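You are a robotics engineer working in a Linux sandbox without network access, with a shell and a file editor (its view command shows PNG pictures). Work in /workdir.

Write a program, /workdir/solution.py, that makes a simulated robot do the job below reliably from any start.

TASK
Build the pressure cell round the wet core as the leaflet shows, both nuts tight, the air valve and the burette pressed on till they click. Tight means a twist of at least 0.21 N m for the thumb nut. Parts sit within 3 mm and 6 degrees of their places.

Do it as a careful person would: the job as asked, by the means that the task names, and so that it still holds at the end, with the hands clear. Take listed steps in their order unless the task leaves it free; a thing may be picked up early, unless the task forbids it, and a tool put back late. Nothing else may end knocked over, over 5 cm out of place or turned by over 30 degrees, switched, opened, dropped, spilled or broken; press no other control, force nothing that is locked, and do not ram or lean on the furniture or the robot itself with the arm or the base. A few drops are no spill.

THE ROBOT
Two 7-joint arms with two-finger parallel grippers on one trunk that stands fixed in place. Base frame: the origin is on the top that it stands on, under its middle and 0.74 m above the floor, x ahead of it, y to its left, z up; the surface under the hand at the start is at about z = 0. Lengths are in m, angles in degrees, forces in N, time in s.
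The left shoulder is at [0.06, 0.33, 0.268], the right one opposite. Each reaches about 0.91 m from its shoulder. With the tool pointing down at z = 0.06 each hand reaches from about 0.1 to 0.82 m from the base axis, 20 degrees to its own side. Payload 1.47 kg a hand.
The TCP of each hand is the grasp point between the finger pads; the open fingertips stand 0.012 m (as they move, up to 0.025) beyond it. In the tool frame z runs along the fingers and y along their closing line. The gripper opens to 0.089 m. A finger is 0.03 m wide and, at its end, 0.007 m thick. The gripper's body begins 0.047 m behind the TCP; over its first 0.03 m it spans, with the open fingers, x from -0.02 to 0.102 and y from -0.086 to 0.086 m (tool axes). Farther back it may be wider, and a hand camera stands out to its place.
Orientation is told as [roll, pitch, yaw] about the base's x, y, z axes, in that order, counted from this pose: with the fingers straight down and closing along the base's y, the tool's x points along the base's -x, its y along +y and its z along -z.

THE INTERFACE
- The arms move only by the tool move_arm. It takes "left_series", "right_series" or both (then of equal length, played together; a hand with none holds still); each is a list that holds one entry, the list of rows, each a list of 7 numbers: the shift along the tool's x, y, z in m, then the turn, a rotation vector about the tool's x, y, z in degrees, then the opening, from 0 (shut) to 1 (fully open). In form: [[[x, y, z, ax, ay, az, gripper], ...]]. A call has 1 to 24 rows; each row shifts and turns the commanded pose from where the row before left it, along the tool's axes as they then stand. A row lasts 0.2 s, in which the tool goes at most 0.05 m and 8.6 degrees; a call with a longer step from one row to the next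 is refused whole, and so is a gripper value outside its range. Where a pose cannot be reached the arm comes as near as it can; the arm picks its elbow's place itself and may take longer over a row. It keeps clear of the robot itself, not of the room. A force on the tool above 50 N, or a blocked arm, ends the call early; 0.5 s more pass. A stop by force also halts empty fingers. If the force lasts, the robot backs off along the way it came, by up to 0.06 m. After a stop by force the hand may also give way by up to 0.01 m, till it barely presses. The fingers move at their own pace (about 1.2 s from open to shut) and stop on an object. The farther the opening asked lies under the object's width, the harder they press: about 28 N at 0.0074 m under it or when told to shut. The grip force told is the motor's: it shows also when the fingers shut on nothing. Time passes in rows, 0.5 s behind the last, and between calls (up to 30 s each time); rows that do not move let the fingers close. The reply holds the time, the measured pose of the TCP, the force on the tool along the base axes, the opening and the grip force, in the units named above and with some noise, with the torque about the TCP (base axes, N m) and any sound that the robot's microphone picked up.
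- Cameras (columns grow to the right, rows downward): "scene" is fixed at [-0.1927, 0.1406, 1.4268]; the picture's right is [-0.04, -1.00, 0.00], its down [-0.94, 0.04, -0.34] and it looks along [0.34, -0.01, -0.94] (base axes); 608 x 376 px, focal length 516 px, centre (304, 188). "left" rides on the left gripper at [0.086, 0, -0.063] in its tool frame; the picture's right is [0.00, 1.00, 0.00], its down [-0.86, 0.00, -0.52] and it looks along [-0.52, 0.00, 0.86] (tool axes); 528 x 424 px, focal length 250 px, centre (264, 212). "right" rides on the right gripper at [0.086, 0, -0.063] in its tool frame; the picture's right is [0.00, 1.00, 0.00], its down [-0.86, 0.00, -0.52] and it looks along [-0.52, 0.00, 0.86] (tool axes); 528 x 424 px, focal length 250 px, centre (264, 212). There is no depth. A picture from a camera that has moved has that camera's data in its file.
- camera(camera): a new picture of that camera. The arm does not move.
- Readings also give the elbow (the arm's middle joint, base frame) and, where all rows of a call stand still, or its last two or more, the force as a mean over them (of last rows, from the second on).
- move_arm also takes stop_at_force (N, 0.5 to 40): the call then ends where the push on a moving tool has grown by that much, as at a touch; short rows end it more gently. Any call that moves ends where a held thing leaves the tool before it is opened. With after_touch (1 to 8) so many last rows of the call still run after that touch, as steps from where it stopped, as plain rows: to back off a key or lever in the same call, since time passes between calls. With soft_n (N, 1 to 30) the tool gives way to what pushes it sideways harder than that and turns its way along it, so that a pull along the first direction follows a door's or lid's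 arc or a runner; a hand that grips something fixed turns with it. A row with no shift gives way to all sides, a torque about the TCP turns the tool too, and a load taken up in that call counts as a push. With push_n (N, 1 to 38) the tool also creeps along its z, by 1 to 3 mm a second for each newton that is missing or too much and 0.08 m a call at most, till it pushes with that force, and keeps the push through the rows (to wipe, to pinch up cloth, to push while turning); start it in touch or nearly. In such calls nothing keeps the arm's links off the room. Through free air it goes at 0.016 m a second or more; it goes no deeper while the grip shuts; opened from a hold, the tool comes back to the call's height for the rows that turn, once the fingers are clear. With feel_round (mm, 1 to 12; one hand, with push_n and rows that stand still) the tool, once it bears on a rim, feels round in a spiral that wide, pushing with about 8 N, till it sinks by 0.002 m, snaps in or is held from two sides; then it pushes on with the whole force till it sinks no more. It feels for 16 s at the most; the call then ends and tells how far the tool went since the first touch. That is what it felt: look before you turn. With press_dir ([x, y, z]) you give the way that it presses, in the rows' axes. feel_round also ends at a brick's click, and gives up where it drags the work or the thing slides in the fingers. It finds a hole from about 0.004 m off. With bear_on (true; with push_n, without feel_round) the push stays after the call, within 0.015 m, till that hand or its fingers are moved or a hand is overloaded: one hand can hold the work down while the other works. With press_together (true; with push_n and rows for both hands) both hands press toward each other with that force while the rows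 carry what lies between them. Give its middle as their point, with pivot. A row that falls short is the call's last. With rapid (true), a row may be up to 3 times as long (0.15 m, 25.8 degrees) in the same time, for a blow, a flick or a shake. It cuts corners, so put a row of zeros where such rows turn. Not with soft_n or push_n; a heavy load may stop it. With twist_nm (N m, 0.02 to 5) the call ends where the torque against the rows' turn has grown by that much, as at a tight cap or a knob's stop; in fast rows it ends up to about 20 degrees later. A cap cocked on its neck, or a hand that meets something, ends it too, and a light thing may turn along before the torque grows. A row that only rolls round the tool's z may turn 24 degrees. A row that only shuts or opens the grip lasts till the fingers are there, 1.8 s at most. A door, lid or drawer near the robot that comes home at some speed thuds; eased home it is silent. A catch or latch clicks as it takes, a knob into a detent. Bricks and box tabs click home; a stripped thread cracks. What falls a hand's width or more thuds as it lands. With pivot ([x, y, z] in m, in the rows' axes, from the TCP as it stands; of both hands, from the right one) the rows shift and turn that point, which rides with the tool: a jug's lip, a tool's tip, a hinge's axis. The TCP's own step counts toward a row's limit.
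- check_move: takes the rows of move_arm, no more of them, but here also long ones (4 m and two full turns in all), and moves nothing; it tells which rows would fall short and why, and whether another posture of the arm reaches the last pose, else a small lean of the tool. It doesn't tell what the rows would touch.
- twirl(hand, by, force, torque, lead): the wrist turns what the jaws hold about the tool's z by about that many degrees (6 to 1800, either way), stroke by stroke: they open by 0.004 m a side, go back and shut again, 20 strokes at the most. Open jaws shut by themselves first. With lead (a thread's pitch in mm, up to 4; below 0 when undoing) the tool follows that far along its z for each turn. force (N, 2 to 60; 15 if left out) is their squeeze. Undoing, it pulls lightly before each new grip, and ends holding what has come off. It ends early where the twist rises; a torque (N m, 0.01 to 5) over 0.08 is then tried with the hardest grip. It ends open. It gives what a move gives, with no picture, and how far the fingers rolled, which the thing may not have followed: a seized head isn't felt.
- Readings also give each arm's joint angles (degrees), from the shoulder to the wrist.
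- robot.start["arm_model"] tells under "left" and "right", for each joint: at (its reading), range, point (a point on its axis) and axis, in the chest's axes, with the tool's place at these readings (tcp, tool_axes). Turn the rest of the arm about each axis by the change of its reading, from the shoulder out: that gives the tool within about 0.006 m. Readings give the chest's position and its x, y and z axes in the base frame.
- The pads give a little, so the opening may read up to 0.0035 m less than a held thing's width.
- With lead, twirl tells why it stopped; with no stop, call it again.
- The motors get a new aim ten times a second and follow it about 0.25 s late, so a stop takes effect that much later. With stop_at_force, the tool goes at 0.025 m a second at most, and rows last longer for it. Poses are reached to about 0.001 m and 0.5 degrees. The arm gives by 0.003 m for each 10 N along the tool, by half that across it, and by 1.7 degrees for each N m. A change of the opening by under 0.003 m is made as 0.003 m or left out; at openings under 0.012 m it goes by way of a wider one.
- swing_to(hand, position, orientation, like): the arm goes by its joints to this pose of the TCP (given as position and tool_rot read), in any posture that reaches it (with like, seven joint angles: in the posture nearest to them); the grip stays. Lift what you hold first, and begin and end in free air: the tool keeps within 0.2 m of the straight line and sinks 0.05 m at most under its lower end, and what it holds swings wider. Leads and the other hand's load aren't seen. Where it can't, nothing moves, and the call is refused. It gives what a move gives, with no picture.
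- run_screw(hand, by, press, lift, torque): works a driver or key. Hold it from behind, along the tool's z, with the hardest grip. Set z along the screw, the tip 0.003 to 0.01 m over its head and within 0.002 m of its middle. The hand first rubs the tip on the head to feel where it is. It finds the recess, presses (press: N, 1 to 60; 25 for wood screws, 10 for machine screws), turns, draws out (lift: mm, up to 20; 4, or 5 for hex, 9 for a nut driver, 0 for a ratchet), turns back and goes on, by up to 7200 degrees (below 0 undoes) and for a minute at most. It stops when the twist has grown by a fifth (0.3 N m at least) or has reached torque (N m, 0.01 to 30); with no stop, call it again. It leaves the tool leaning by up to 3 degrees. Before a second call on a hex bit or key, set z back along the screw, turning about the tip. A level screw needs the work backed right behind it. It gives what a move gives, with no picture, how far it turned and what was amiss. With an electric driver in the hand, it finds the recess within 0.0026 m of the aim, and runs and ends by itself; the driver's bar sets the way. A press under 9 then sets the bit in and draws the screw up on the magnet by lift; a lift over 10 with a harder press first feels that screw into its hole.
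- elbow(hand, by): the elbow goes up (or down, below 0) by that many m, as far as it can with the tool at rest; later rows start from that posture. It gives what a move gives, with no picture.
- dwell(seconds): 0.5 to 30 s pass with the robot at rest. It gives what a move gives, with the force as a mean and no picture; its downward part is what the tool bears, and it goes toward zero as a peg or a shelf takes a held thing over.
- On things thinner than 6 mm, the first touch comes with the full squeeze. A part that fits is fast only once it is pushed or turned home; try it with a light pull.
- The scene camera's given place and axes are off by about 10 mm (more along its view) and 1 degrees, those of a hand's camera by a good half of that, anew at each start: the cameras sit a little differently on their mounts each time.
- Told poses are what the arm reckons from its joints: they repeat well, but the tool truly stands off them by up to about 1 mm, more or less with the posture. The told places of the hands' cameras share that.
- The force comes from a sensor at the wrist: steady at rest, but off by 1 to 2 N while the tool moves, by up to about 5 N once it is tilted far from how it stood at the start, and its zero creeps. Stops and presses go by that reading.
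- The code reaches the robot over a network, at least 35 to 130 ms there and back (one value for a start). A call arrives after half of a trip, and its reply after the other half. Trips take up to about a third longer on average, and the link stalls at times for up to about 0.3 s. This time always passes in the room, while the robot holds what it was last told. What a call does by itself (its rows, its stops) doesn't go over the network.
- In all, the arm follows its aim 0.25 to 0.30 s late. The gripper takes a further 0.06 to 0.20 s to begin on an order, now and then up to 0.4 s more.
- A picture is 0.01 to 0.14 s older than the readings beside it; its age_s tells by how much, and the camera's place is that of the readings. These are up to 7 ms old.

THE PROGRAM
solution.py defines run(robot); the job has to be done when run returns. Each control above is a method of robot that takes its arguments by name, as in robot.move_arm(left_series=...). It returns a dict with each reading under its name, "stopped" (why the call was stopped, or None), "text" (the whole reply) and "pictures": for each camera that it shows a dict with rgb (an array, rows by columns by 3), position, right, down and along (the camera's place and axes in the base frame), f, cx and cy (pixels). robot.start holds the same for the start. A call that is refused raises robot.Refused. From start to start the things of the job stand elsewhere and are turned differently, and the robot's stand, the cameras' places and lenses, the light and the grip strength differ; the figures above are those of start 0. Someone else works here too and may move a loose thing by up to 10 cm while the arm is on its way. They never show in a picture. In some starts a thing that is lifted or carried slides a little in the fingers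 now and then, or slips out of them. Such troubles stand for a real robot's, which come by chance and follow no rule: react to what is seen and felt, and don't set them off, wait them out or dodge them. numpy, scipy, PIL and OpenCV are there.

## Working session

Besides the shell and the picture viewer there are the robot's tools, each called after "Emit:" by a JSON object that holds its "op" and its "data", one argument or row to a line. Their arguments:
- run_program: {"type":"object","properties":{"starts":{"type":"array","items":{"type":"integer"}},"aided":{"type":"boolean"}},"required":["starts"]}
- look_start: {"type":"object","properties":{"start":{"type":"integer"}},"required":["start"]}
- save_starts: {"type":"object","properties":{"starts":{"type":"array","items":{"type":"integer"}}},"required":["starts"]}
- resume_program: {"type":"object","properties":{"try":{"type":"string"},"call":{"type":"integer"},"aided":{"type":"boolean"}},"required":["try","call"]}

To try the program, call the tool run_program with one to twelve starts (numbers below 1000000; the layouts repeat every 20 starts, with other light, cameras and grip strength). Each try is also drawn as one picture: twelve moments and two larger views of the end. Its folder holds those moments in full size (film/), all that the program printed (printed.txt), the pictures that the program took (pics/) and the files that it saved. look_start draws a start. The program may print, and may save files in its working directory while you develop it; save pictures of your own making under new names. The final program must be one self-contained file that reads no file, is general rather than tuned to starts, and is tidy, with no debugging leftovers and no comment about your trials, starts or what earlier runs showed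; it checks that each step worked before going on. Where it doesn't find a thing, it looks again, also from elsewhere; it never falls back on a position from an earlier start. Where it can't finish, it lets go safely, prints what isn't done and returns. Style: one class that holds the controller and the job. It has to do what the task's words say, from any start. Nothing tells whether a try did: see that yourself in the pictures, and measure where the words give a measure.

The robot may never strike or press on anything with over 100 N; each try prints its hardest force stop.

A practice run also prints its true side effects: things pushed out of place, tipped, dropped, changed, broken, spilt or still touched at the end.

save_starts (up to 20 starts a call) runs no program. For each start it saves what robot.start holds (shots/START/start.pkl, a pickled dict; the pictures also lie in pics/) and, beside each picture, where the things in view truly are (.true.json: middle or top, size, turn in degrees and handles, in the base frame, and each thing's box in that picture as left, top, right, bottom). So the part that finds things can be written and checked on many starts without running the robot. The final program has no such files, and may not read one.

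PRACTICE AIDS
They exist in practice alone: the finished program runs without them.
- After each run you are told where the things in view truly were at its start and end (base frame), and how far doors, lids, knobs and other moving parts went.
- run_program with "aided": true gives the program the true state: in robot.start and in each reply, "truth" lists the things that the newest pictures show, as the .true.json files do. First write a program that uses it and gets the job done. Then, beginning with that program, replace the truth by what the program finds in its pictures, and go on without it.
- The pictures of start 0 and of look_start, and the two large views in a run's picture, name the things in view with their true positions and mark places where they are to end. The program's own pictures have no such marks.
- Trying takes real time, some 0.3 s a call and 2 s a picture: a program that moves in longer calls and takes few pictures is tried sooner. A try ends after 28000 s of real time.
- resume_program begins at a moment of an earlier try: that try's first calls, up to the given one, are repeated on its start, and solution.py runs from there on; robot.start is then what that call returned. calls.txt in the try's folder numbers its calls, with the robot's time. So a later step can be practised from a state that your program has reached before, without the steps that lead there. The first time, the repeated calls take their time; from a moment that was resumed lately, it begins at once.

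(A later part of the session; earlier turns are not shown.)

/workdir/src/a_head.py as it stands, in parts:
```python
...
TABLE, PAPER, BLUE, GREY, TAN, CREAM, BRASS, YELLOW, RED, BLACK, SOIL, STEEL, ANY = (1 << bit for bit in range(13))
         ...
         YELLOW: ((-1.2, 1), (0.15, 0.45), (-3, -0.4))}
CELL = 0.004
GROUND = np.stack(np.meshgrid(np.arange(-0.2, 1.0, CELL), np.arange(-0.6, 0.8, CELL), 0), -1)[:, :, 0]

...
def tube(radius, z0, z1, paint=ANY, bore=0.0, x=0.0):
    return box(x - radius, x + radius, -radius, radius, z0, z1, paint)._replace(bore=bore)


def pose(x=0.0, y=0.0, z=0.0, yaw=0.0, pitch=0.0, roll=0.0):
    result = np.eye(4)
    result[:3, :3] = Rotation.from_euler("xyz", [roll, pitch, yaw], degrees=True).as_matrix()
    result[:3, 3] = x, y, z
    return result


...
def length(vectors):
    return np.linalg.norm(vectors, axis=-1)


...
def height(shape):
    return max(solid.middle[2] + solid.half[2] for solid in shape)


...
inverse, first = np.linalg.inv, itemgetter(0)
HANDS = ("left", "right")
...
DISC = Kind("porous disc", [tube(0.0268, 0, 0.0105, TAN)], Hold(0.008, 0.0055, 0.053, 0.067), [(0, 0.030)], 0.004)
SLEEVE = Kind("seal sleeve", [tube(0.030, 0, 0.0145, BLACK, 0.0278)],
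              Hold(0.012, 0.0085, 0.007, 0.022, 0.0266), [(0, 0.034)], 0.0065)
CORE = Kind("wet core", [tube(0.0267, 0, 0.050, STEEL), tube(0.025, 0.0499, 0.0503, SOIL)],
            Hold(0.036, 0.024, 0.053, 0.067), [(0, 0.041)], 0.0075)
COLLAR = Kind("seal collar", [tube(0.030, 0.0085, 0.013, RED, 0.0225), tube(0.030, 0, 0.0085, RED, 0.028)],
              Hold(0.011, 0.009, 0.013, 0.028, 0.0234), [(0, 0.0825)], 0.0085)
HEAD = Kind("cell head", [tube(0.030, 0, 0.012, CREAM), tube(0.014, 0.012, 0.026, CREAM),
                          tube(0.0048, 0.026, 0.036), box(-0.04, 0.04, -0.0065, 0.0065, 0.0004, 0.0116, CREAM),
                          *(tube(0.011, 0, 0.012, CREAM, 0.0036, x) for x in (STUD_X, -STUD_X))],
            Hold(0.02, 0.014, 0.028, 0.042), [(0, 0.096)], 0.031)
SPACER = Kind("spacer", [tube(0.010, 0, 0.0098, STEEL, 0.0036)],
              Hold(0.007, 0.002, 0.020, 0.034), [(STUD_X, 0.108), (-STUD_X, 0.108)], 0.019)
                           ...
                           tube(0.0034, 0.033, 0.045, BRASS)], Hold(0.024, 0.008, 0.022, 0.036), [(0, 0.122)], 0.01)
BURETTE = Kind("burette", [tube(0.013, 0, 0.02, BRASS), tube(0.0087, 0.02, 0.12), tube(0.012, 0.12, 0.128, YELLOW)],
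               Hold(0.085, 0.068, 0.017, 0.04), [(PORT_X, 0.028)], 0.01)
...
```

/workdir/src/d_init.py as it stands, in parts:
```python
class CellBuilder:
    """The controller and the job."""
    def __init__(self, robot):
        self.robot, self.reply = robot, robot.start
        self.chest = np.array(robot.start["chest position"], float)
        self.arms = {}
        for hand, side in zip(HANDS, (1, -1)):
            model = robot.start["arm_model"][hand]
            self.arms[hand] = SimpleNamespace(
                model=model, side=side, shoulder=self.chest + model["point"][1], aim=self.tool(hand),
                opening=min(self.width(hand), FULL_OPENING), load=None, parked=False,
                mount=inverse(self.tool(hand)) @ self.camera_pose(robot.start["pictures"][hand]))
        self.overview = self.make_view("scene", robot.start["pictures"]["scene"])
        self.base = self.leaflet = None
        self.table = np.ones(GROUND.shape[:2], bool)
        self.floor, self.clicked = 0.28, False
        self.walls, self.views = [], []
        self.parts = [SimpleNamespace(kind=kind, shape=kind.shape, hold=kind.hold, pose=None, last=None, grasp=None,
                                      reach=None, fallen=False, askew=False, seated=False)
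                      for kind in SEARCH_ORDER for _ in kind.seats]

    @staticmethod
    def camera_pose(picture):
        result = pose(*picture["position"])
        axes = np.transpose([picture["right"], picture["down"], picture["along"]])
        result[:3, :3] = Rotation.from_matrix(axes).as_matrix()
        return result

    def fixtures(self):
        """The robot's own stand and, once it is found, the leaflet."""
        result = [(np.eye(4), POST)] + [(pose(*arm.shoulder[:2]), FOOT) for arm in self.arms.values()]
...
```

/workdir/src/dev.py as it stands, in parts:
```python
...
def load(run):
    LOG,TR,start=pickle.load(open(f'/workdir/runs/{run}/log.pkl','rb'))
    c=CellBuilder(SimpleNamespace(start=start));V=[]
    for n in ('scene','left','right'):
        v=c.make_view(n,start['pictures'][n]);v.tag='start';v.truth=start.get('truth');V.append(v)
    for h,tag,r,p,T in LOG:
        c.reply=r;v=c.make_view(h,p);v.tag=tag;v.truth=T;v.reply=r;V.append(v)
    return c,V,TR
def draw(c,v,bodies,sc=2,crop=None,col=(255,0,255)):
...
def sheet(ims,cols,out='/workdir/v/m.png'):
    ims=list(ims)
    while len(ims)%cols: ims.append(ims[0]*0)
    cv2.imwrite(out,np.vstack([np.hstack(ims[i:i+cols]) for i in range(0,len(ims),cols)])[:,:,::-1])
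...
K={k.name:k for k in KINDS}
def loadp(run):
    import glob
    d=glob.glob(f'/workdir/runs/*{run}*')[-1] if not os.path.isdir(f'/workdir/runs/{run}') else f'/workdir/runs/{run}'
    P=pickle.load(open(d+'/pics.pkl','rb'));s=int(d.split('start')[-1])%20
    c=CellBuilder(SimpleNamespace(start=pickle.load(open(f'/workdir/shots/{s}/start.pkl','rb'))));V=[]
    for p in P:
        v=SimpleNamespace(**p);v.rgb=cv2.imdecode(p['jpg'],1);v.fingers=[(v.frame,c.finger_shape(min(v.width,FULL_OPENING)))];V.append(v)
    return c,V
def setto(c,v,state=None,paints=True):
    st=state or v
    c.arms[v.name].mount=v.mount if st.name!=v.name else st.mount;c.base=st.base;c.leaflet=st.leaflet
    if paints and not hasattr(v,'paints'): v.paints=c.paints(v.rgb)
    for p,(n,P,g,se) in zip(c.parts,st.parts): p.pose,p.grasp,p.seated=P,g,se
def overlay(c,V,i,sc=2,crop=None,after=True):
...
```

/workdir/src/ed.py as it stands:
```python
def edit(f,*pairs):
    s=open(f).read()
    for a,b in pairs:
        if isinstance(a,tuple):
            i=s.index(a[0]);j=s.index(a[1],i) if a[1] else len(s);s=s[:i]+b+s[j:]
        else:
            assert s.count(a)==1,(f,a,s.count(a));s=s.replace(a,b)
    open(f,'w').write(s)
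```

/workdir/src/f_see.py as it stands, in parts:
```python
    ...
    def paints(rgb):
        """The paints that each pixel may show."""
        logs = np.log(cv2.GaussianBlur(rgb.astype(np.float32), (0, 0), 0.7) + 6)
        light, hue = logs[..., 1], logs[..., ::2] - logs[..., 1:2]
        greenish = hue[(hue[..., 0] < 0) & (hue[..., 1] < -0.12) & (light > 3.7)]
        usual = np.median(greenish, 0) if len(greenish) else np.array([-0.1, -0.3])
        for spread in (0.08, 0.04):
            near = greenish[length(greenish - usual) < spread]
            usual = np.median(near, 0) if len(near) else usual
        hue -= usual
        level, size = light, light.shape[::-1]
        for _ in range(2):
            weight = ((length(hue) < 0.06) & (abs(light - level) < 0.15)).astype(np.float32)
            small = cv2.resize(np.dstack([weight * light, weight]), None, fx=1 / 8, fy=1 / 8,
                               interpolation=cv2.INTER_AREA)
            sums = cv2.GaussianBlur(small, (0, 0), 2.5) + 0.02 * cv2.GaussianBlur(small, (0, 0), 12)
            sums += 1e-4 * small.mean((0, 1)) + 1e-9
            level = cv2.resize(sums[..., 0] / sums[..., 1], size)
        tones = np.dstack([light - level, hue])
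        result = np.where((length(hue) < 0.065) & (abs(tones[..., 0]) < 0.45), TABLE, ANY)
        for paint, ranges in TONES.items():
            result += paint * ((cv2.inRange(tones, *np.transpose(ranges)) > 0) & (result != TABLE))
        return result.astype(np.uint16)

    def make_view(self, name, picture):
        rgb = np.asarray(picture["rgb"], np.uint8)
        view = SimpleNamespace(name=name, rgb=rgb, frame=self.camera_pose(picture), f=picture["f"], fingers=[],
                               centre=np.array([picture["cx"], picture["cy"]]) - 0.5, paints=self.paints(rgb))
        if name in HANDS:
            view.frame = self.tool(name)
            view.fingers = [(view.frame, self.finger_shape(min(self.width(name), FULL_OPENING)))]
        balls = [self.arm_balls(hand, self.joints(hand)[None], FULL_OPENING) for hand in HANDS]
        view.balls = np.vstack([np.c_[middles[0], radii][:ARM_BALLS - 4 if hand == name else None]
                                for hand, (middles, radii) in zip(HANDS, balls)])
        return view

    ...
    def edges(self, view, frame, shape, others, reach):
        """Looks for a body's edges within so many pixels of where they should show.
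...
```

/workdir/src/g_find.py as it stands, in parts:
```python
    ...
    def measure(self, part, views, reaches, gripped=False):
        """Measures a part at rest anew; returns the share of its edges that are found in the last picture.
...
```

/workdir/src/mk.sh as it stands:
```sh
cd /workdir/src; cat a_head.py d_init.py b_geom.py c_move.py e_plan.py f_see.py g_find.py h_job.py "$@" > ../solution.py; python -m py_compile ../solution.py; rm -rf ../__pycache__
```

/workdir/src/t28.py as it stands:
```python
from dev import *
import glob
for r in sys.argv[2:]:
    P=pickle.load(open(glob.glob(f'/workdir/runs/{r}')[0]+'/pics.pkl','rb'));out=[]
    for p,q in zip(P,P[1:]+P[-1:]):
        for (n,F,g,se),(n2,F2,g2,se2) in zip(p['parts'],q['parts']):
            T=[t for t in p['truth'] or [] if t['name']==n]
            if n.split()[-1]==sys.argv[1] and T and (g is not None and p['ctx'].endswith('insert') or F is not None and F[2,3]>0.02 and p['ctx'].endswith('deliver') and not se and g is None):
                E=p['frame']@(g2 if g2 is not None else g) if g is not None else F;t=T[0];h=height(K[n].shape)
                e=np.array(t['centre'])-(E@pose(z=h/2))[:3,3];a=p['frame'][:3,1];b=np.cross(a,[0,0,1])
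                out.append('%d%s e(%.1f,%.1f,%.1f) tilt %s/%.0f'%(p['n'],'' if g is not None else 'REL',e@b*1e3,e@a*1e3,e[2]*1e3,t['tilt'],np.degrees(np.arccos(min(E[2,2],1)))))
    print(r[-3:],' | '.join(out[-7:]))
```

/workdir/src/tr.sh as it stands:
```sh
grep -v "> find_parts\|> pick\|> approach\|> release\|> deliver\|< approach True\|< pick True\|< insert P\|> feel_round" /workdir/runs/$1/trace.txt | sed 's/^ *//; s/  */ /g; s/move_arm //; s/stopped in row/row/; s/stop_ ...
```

```bash
cd /workdir/src; cat > e1.py <<'EOF'
from ed import edit
edit('a_head.py',("CELL = 0.004\n","GREENS = np.linspace(-0.24, 0.12, 37), np.linspace(-0.52, -0.16, 37)\nCELL = 0.004\n"))
edit('d_init.py',('''        self.overview = self.make_view''','''        self.greens = dict.fromkeys(("scene", *HANDS), 0)
        self.overview = self.make_view'''))
edit('f_see.py',
 (("    @staticmethod\n    def paints","        level, size = light"),'''    def table_hue(self, name, hues):
        """The hue in which a camera shows the table: the commonest green in its pictures so far."""
        self.greens[name] += np.histogram2d(*hues.T, GREENS)[0]
        choices = np.stack(np.meshgrid(*(edges[1:] - 0.005 for edges in GREENS), indexing="ij"), -1)
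        merits = cv2.GaussianBlur(self.greens[name], (0, 0), 1.5) * np.exp(-8 * choices.sum(-1))
        usual = choices.reshape(-1, 2)[merits.argmax()]
        for _ in range(2):
            near = hues[length(hues - usual) < 0.04]
            usual = np.median(near, 0) if len(near) > 5000 else usual
        return usual

    def paints(self, name, rgb):
        """The paints that each pixel of a camera's picture may show."""
        logs = np.log(cv2.GaussianBlur(rgb.astype(np.float32), (0, 0), 0.7) + 6)
        light, hue = logs[..., 1], logs[..., ::2] - logs[..., 1:2]
        hue -= self.table_hue(name, hue[light > 3.7])
'''),
 ("centre=np.array([picture[\"cx\"], picture[\"cy\"]]) - 0.5, paints=self.paints(rgb))","centre=np.array([picture[\"cx\"], picture[\"cy\"]]) - 0.5, paints=self.paints(name, rgb))"))
edit('dev.py',("v.paints=c.paints(v.rgb)","v.paints=c.paints(v.name,v.rgb)"),("    for p in P:\n        v=SimpleNamespace(**p)","    c.greens=dict.fromkeys(c.greens,0)\n    for p in P:\n        v=SimpleNamespace(**p)"))
EOF
python e1.py; rm e1.py; cat > t34.py <<'EOF'
from dev import *
import glob
def hu(c,n,rgb):
    logs=np.log(cv2.GaussianBlur(rgb.astype(np.float32),(0,0),0.7)+6);return c.table_hue(n,(logs[...,::2]-logs[...,1:2])[logs[...,1]>3.7])
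for s in range(20):
    st=pickle.load(open(f'/workdir/shots/{s}/start.pkl','rb'));c=CellBuilder(SimpleNamespace(start=st));c.greens=dict.fromkeys(c.greens,0)
    print(s,*[f"{hu(c,n,st['pictures'][n]['rgb']).round(2)} {(c.paints(n,st['pictures'][n]['rgb'])==TABLE).mean():.2f}" for n in('scene','left','right')])
c,V=loadp('025_start125');print([hu(c,v.name,v.rgb).round(2).tolist() for v in V])
EOF
python t34.py; python t28.py burette 025_start133 025_start138 025_start139 025_start122; sh tr.sh 025_start133 140 | grep -A12 "insert (.*burette"
```

```text
0 [-0.11 -0.34] 0.28 [-0.04 -0.37] 0.60 [-0.09 -0.35] 0.38
1 [-0.02 -0.41] 0.31 [-0.05 -0.33] 0.47 [-0.09 -0.32] 0.52
2 [-0.04 -0.32] 0.47 [-0.08 -0.3 ] 0.49 [-0.07 -0.32] 0.46
3 [-0.15 -0.23] 0.52 [-0.11 -0.27] 0.50 [-0.16 -0.23] 0.41
4 [-0.12 -0.28] 0.46 [-0.05 -0.32] 0.55 [-0.06 -0.31] 0.36
5 [-0.12 -0.3 ] 0.31 [-0.11 -0.37] 0.52 [-0.16 -0.3 ] 0.44
6 [-0.12 -0.3 ] 0.34 [-0.1  -0.33] 0.55 [-0.04 -0.35] 0.42
7 [-0.1  -0.33] 0.36 [-0.03 -0.37] 0.49 [-0.1  -0.34] 0.46
8 [-0.11 -0.23] 0.33 [-0.15 -0.24] 0.52 [-0.11 -0.24] 0.38
9 [-0.08 -0.29] 0.39 [-0.11 -0.3 ] 0.50 [-0.1  -0.31] 0.32
10 [-0.12 -0.29] 0.56 [-0.1  -0.34] 0.49 [-0.11 -0.29] 0.32
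11 [-0.08 -0.33] 0.41 [-0.12 -0.28] 0.53 [-0.1  -0.28] 0.40
12 [-0.13 -0.24] 0.38 [-0.1  -0.27] 0.55 [-0.1  -0.25] 0.32
13 [-0.16 -0.25] 0.34 [-0.12 -0.28] 0.48 [-0.09 -0.3 ] 0.53
14 [-0.12 -0.3 ] 0.56 [-0.04 -0.34] 0.39 [-0.08 -0.32] 0.39
15 [-0.09 -0.34] 0.36 [-0.1  -0.34] 0.52 [-0.1  -0.35] 0.31
16 [-0.11 -0.26] 0.41 [-0.09 -0.27] 0.41 [-0.1  -0.26] 0.41
17 [-0.16 -0.23] 0.24 [-0.11 -0.32] 0.41 [-0.12 -0.29] 0.41
18 [-0.11 -0.31] 0.30 [-0.03 -0.36] 0.47 [-0.11 -0.32] 0.35
19 [-0.1  -0.28] 0.23 [-0.1 -0.3] 0.45 [-0.06 -0.33] 0.38
[[-0.05999999865889549, -0.27000001072883606], [-0.05999999865889549, -0.27000001072883606], [0.029999999329447746, -0.30000001192092896], [0.019999999552965164, -0.30000001192092896], [0.019999999552965164, -0.30000001192092896], [0.029999999329447746, -0.3100000023841858], [0.019999999552965164, -0.3100000023841858], [-0.05999999865889549, -0.25999999046325684], [-0.05999999865889549, -0.27000001072883606], [0.019999999552965164, -0.30000001192092896], [-0.07000000029802322, -0.27000001072883606]]
133 97 e(-4.8,-1.1,0.8) tilt 1/0 | 98 e(-4.1,-0.0,0.5) tilt 0/0 | 99 e(-4.7,0.2,0.7) tilt 0/0
138 106 e(0.4,1.2,-12.4) tilt 0/3 | 107 e(3.2,0.6,-10.5) tilt 4/1 | 108 e(2.5,0.1,-9.6) tilt 1/4 | 109 e(1.9,0.9,-9.3) tilt 4/0
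139 99 e(-2.8,0.4,1.4) tilt 0/3 | 100 e(-3.5,0.1,1.9) tilt 2/0
122 97 e(-1.1,0.5,0.1) tilt 0/0 | 98 e(-0.6,0.4,0.3) tilt 0/0
> insert (left,burette,P[0.3384 0.1056 0.028 ]/0) t=809 #366 w=1771
load view97 shift [ 0.17 0.22 -0. ] turn [0. 0. 0.]
load view98 shift [ 0.08 -0.19 -0. ] turn [-0. -0. -0.]
base fit [1.16 0.31 0.43] -0.33 share 0.89
settle (left,P[0.3387 0.106 0.1346]/0) = P[-0.0001 -0.0001 -0.0002]/0
#371 {'f': 10} [0.3394, 0.1058, 0.1308] [0.0, 0.3, -105.4] w 0.0168 F [0.2, 0.6, 0.4] M [-0.09, 0.0, 0.02] {'stopped': 'row 8 (left hand): t
proud 9.2 side [0.83 0.1 ]
proud 9.2 side [0.83 0.1 ]
proud 9.2 side [0.83 0.1 ]
settle (left,P[0.3397 0.106 0.1346]/0) = P[0.0002 0.0003 0.0004]/0
#376 {'f': 10} [0.34, 0.1052, 0.1307] [-0.3, 0.5, -105.4] w 0.0168 F [-0.1, 1.0, 1.1] M [-0.04, 0.06, 0.01] {'stopped': 'row 7 (left hand): 
proud 9.1 side [ 1.04 -0.06]
proud 9.1 side [ 1.04 -0.06]
```

```bash
cd /workdir/src; sh tr.sh 025_start133 140 | grep -A7 "install (burette"; python - <<'EOF'
from dev import *
c,V=loadp('025_start133')
for i in range(93,99): print(i,[t['centre'] for t in V[i].truth if t['name']=='burette'])
ims=[overlay(c,V,i,2,(165,90,365,400)) for i in (94,95,96,98)]
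c,V=loadp('025_start138')
ims+=[overlay(c,V,i,2,(165,90,365,400)) for i in (105,106,107,108)]
sheet(ims,4)
EOF
```

```text
> install (burette,P[0.106 0. 0.028]/0) t=792 #351 w=1735
plan (burette,P[0.3384 0.1056 0.028 ]/0,0) = (left,S(210,0,0),[ 80 -23 0 133 0 69 110])
measure (burette,(view93)) P[ 0.121 -0.025 0. ]/0 0.5701
measure (burette,(view93,view94)) P[ 0.1211 -0.0256 0. ]/0 0.5215
#359 {'f': 8} [0.1208, -0.0252, 0.0933] [0.0, 0.1, -149.8] w 0.0395 F [0.1, 0.5, 0.2] M [-0.05, 0.0, 0.02] {}
measure (burette,(view94,view95)) P[ 0.1213 -0.0256 0. ]/0 0.5688
#361 {'f': 8} [0.1208, -0.0251, 0.0932] [0.0, 0.1, -149.8] w 0.0395 F [0.2, 0.5, 0.3] M [-0.05, 0.02, 0.01] {}
measure (burette,(view96)) P[ 0.1211 -0.0253 0. ]/0 0.587
93 [[0.125, -0.024, 0.064]]
94 [[0.125, -0.024, 0.064]]
95 [[0.125, -0.024, 0.064]]
96 [[0.125, -0.023, 0.064]]
97 [[0.339, 0.111, 0.234]]
98 [[0.339, 0.11, 0.108]]
```

View /workdir/v/m.png

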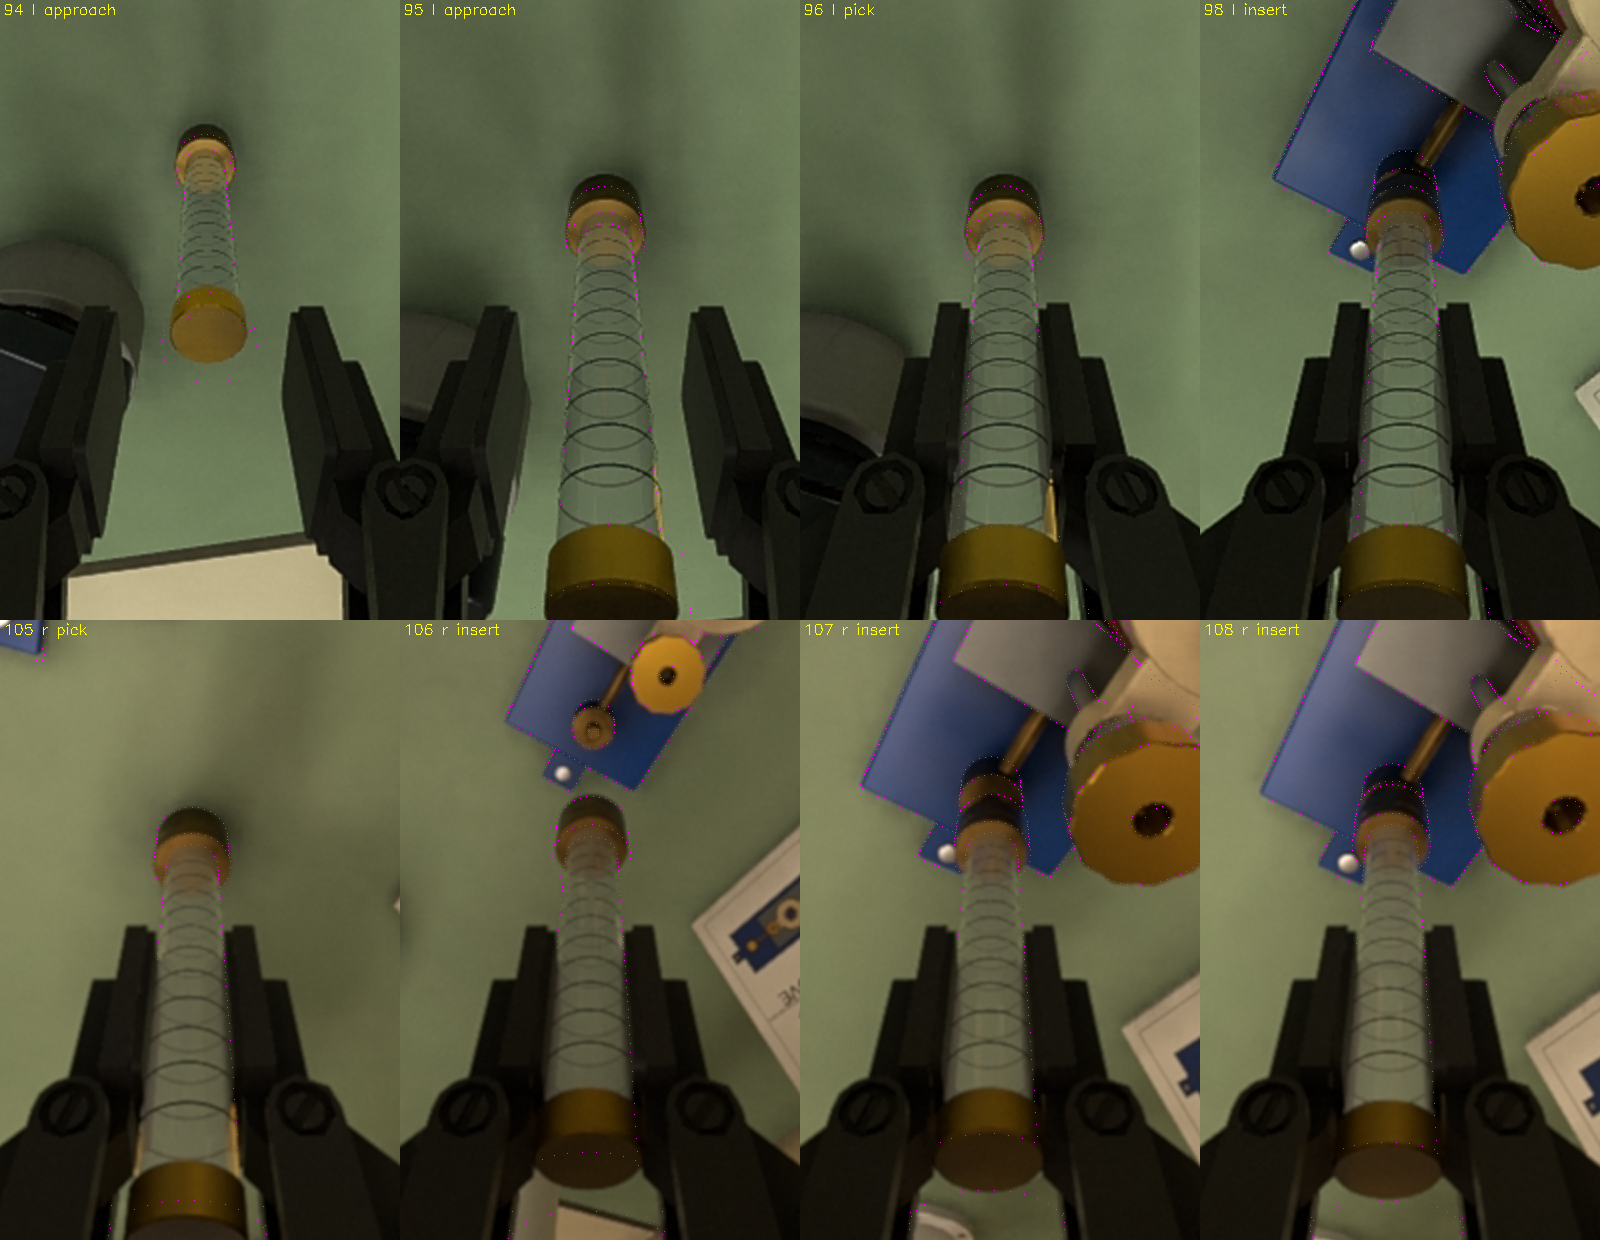

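```bash
cd /workdir/src; python - <<'EOF'
from dev import *
ims=[]
for run in ('025_start133','025_start122'):
    c,V=loadp(run)
    k=[i for i,v in enumerate(V) if v.ctx.endswith('pick')][-1]
    for i in (k-2,k):
        v=V[i];setto(c,v,v,False);T=[t['centre'] for t in v.truth if t['name']=='burette'][0]
        im=draw(c,v,[(pose(T[0],T[1]),BURETTE.shape)],4,col=(255,0,255));ims.append(im[130*4:424*4,214*4:314*4])
print([t for t in v.truth if t['name']=='burette'])
sheet(ims,4)
EOF
```

```text
[{'name': 'burette', 'centre': [0.186, -0.015, 0.064], 'size': [0.026, 0.026, 0.128], 'yaw': 168.0, 'tilt': 1, 'foot_top_z': [0.0, 0.128]}]
```

View /workdir/v/m.png

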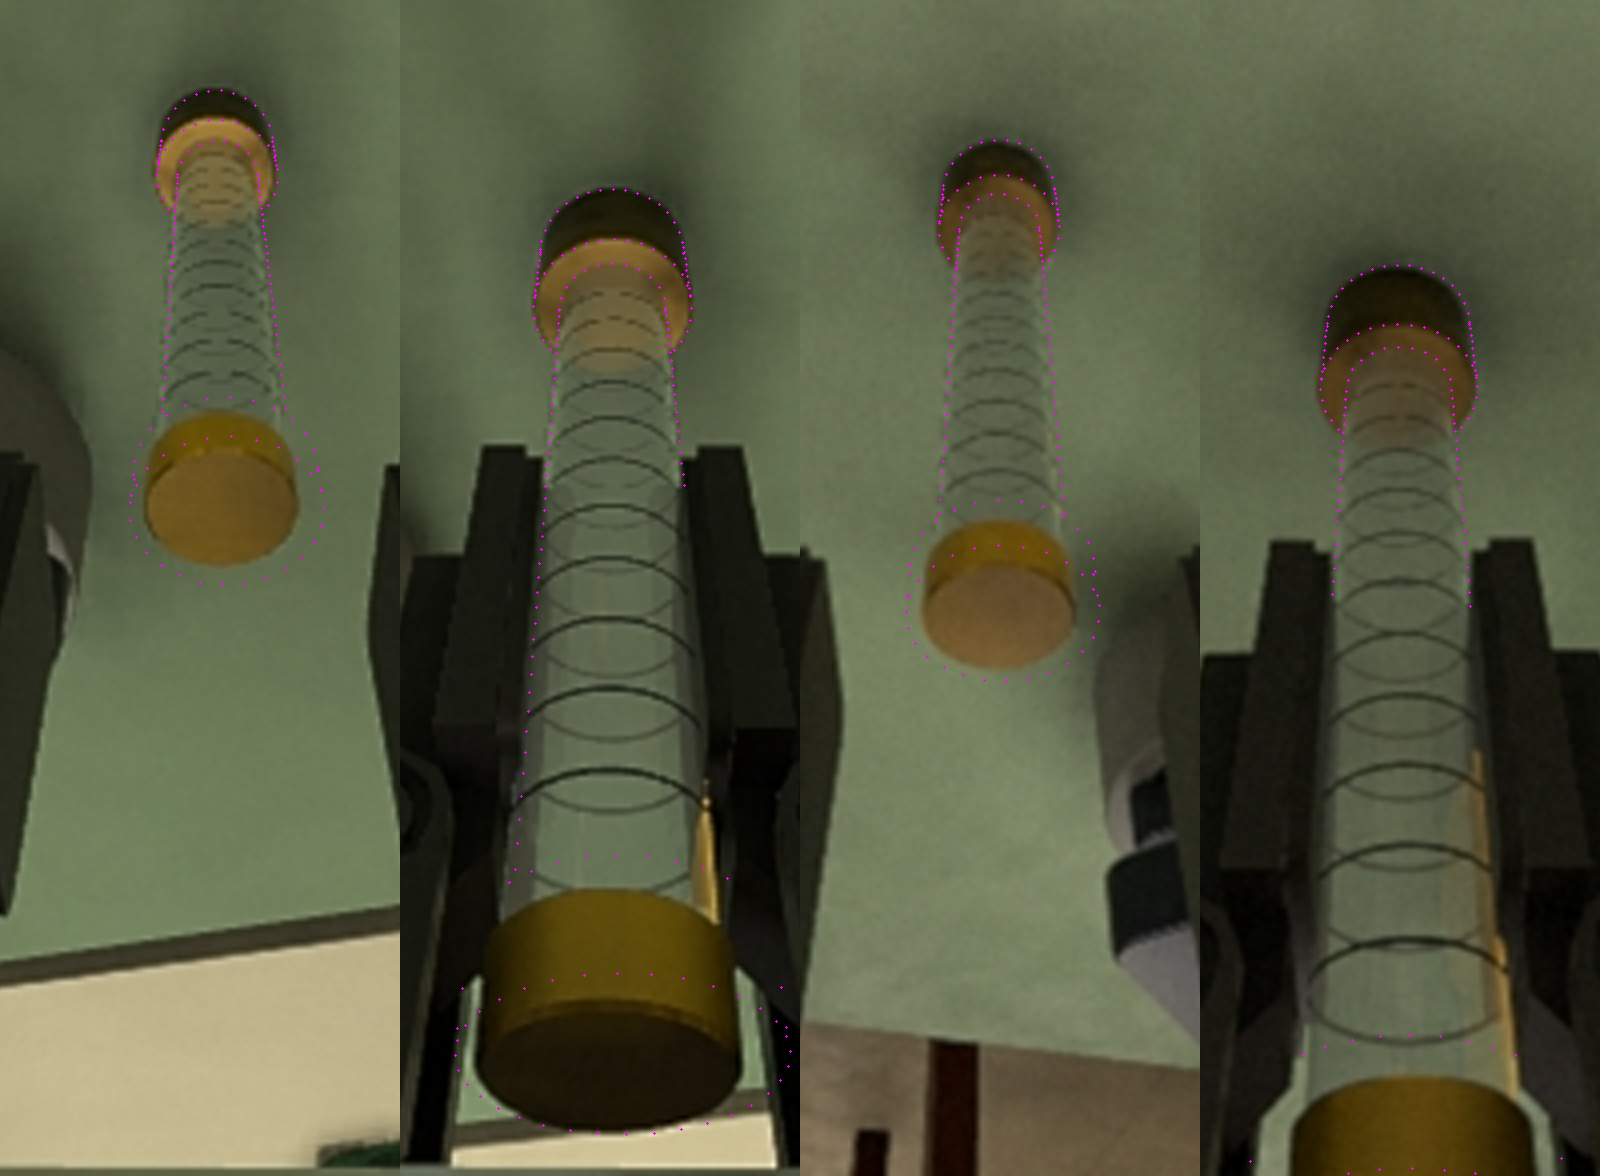

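```bash
cd /workdir/src; python - <<'EOF'
from ed import edit
edit('a_head.py',("tube(0.0087, 0.02, 0.12), tube(0.012, 0.12, 0.128, YELLOW)","tube(0.0085, 0.02, 0.12), tube(0.0096, 0.12, 0.128, YELLOW)"))
EOF
python - <<'EOF'
from dev import *
ims=[]
c,V=loadp('025_start127');seen=set()
for i,v in enumerate(V[:-1]):
    if v.ctx.endswith('pick'):
        j=[k for k,(n,F,g,se) in enumerate(V[i+1].parts) if g is not None][0];p=c.parts[j]
        if p.kind in seen: continue
        seen.add(p.kind);w=V[i-1 if p.kind is not BURETTE else i-2];setto(c,w,v,False);p.hold=p.kind.hold
        s=c.measure(p,[w],(7,5,3,2,2));print(p.kind.name,round(s,2))
        ims.append(draw(c,w,[(p.pose,p.shape)],3 if p.kind in(CORE,HEAD,DISC,SLEEVE,COLLAR,BURETTE) else 5,(500,440)))
sheet(ims,3)
EOF
```

```text
porous disc 0.78
seal sleeve 0.86
wet core 0.73
seal collar 0.9
cell head 0.8
spacer 0.78
thumb nut 0.89
air valve 0.91
burette 0.92
```

View /workdir/v/m.png

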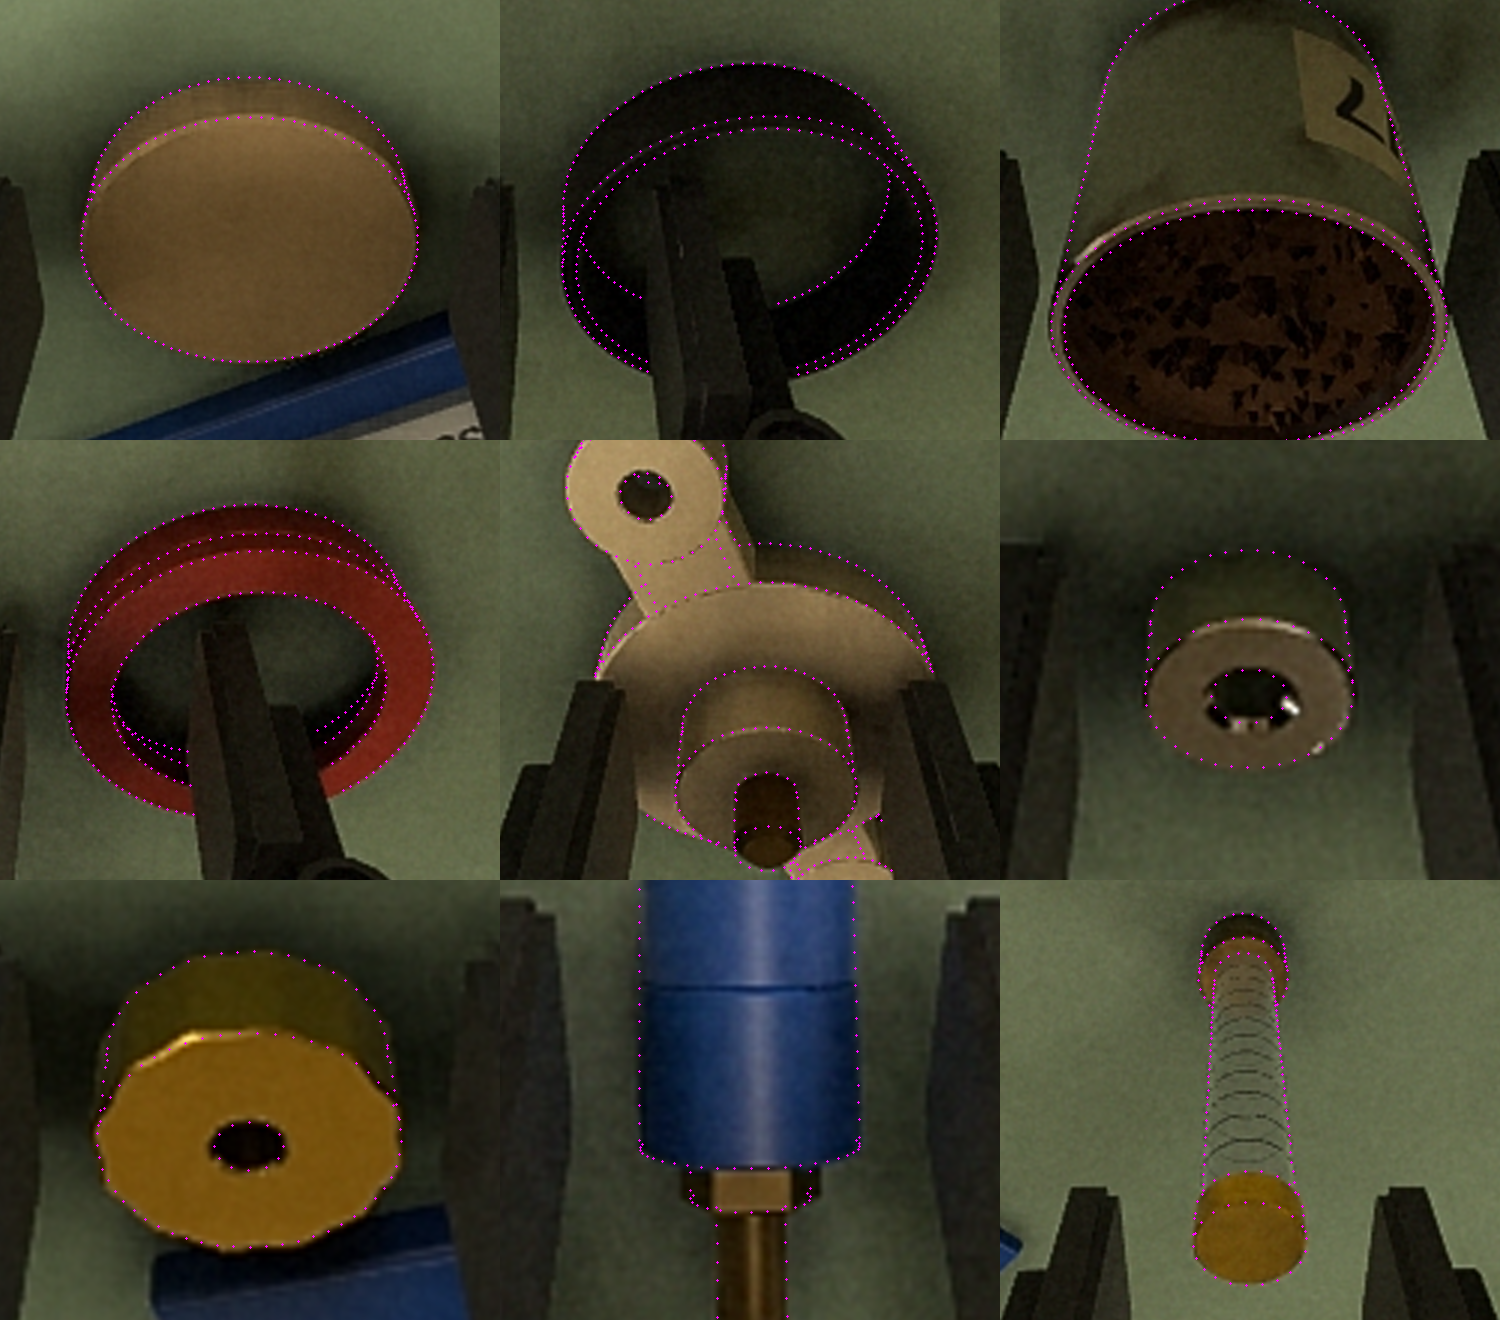

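```bash
cd /workdir/src; sed -i 's/SPACER = Kind("spacer", \[tube(0.010, 0, 0.0098, STEEL, 0.0036)\]/SPACER = Kind("spacer", [tube(0.010, 0, 0.0098, STEEL, 0.004)]/' a_head.py; cat > t35.py <<'EOF'
from dev import *
import glob
for d in sorted(sum([glob.glob(f'/workdir/runs/{a}*') for a in sys.argv[1:]],[])):
    P=pickle.load(open(d+'/pics.pkl','rb'));ref=None;out=[]
    for p,q in zip(P,P[1:]):
        if not p.get('truth'): continue
        held=[(n,g) for n,F,g,se in (q if p['ctx'].endswith('pick') else p)['parts'] if g is not None]
        if not held: continue
        n,g=held[0];E=p['frame']@g@pose(z=height(K[n].shape)/2);T=[t for t in p['truth'] if t['name']==n and length(t['centre']-E[:3,3])<0.04]
        if not T: continue
        loc=(inverse(p['frame'])@[*T[0]['centre'],1])[:3]
        if p['ctx'].endswith('pick'): ref=loc;continue
        g2=[g for n2,F,g,se in q['parts'] if g is not None];g2=g2[0] if g2 else g
        err=loc-(g2@pose(z=height(K[n].shape)/2))[:3,3]
        if length(loc-ref)>0.002 or length(err)>0.0025: out.append('%s%d slid%s tilt%d err%s'%(n.split()[-1][:3],p['n'],((loc-ref)*1e3).round(0).astype(int).tolist(),T[0]['tilt'],(err*1e3).round(0).astype(int).tolist()))
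    if out: print(d[-3:],' | '.join(out)[:420])
EOF
python t35.py 023 024 025
```

```text
Traceback (most recent call last):
  File "/workdir/src/t35.py", line 4, in <module>
    P=pickle.load(open(d+'/pics.pkl','rb'));ref=None;out=[]
                  ~~~~^^^^^^^^^^^^^^^^^^^^
FileNotFoundError: [Errno 2] No such file or directory: '/workdir/runs/023_start98/pics.pkl'
```

```bash
cd /workdir/src; python t35.py 024 025
```

```text
108 col54 slid[1, -1, -1] tilt1 err[4, -2, -2] | spa74 slid[0, 1, 0] tilt0 err[2, 0, -2]
109 col48 slid[1, 1, -1] tilt1 err[2, -1, -1] | nut89 slid[1, 0, 0] tilt0 err[2, 1, 0]
112 cor38 slid[0, 0, -1] tilt0 err[2, 2, 0] | spa66 slid[-1, -2, 0] tilt1 err[0, 0, -1] | nut73 slid[0, 1, 0] tilt0 err[2, 1, -1] | nut80 slid[-1, 1, -1] tilt0 err[2, 0, -1] | nut81 slid[0, 1, 0] tilt0 err[3, 0, -1] | val93 slid[0, 2, 0] tilt88 err[1, 2, 1] | val101 slid[1, 2, 0] tilt1 err[2, 1, 3] | val102 slid[-1, 1, 0] tilt92 err[0, 1, 3] | val107 slid[2, 0, 1] tilt0 err[1, 1, 1] | val109 slid[1, -1, 1] tilt1 err[0, 0
114 sle28 slid[1, 0, 0] tilt3 err[4, -4, -3] | sle33 slid[0, 1, 0] tilt0 err[3, -2, -1] | sle34 slid[0, -1, 0] tilt0 err[2, -3, 0] | nut76 slid[1, 0, -1] tilt1 err[3, 1, -1] | val95 slid[0, 1, 1] tilt1 err[2, 1, 1]
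116 col47 slid[0, 1, -1] tilt2 err[3, 1, -3] | spa73 slid[0, 0, 0] tilt0 err[3, 0, -2] | spa74 slid[0, 0, 0] tilt0 err[3, 0, -1] | nut87 slid[0, 0, 0] tilt0 err[3, 0, -2] | nut88 slid[-1, 0, 0] tilt0 err[3, 0, -2] | val105 slid[-1, 0, -2] tilt0 err[0, 0, 0] | val108 slid[-1, 0, -2] tilt6 err[2, 0, -1] | val109 slid[-1, -1, 0] tilt93 err[2, -1, 1]
117 spa68 slid[0, 0, 0] tilt0 err[2, 2, -2]
118 spa71 slid[-1, 0, -1] tilt0 err[4, 0, -3] | spa72 slid[-1, -1, 0] tilt0 err[3, 0, -3]
t82 spa77 slid[1, 0, -1] tilt0 err[3, 1, -2] | spa78 slid[1, 0, 0] tilt0 err[3, 0, -2]
t83 col49 slid[0, 0, -1] tilt2 err[-4, 2, -1] | col50 slid[0, 0, -1] tilt2 err[-5, 2, -1] | col51 slid[1, 0, 0] tilt1 err[-4, 3, -1] | col52 slid[0, 0, 0] tilt1 err[-4, 3, -3] | col53 slid[0, -1, 0] tilt2 err[-3, 2, -3] | nut113 slid[2, 1, 0] tilt1 err[1, 0, 1] | val126 slid[2, 1, 0] tilt2 err[2, 2, 1] | val128 slid[2, 0, 0] tilt6 err[2, 1, 0] | val129 slid[3, -1, 1] tilt88 err[3, -1, 1] | val144 slid[2, 0, 1] tilt1 err[
t84 sle42 slid[-1, -1, 0] tilt1 err[1, -2, -1] | spa76 slid[1, 2, 1] tilt1 err[1, 1, -1] | spa77 slid[1, 2, 1] tilt2 err[1, 1, -2] | val103 slid[2, 0, -1] tilt0 err[1, 0, -1] | val106 slid[2, -1, -1] tilt1 err[1, 0, -1]
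130 nut77 slid[-1, 1, 2] tilt0 err[1, 1, 2]
133 bur97 slid[0, -1, -1] tilt1 err[5, -1, -1] | bur98 slid[0, 0, 0] tilt0 err[4, 0, 0] | bur99 slid[0, 0, -1] tilt0 err[5, 0, -1]
134 val95 slid[-2, 1, 1] tilt3 err[-1, 0, 1]
136 col49 slid[0, 0, -1] tilt3 err[5, 2, -6]
137 spa68 slid[2, 0, 0] tilt3 err[1, 1, 0]
138 bur106 slid[0, 1, 12] tilt0 err[0, 1, 12] | bur107 slid[-1, 1, 12] tilt4 err[-3, 1, 11] | bur108 slid[0, 0, 11] tilt1 err[-2, 0, 10] | bur109 slid[0, 1, 11] tilt4 err[-1, 1, 9] | bur110 slid[-9, 0, -3] tilt55 err[-11, 0, -4]
139 bur99 slid[0, 0, 1] tilt0 err[3, 0, -1] | bur100 slid[1, 0, 0] tilt2 err[3, 0, -2]
```

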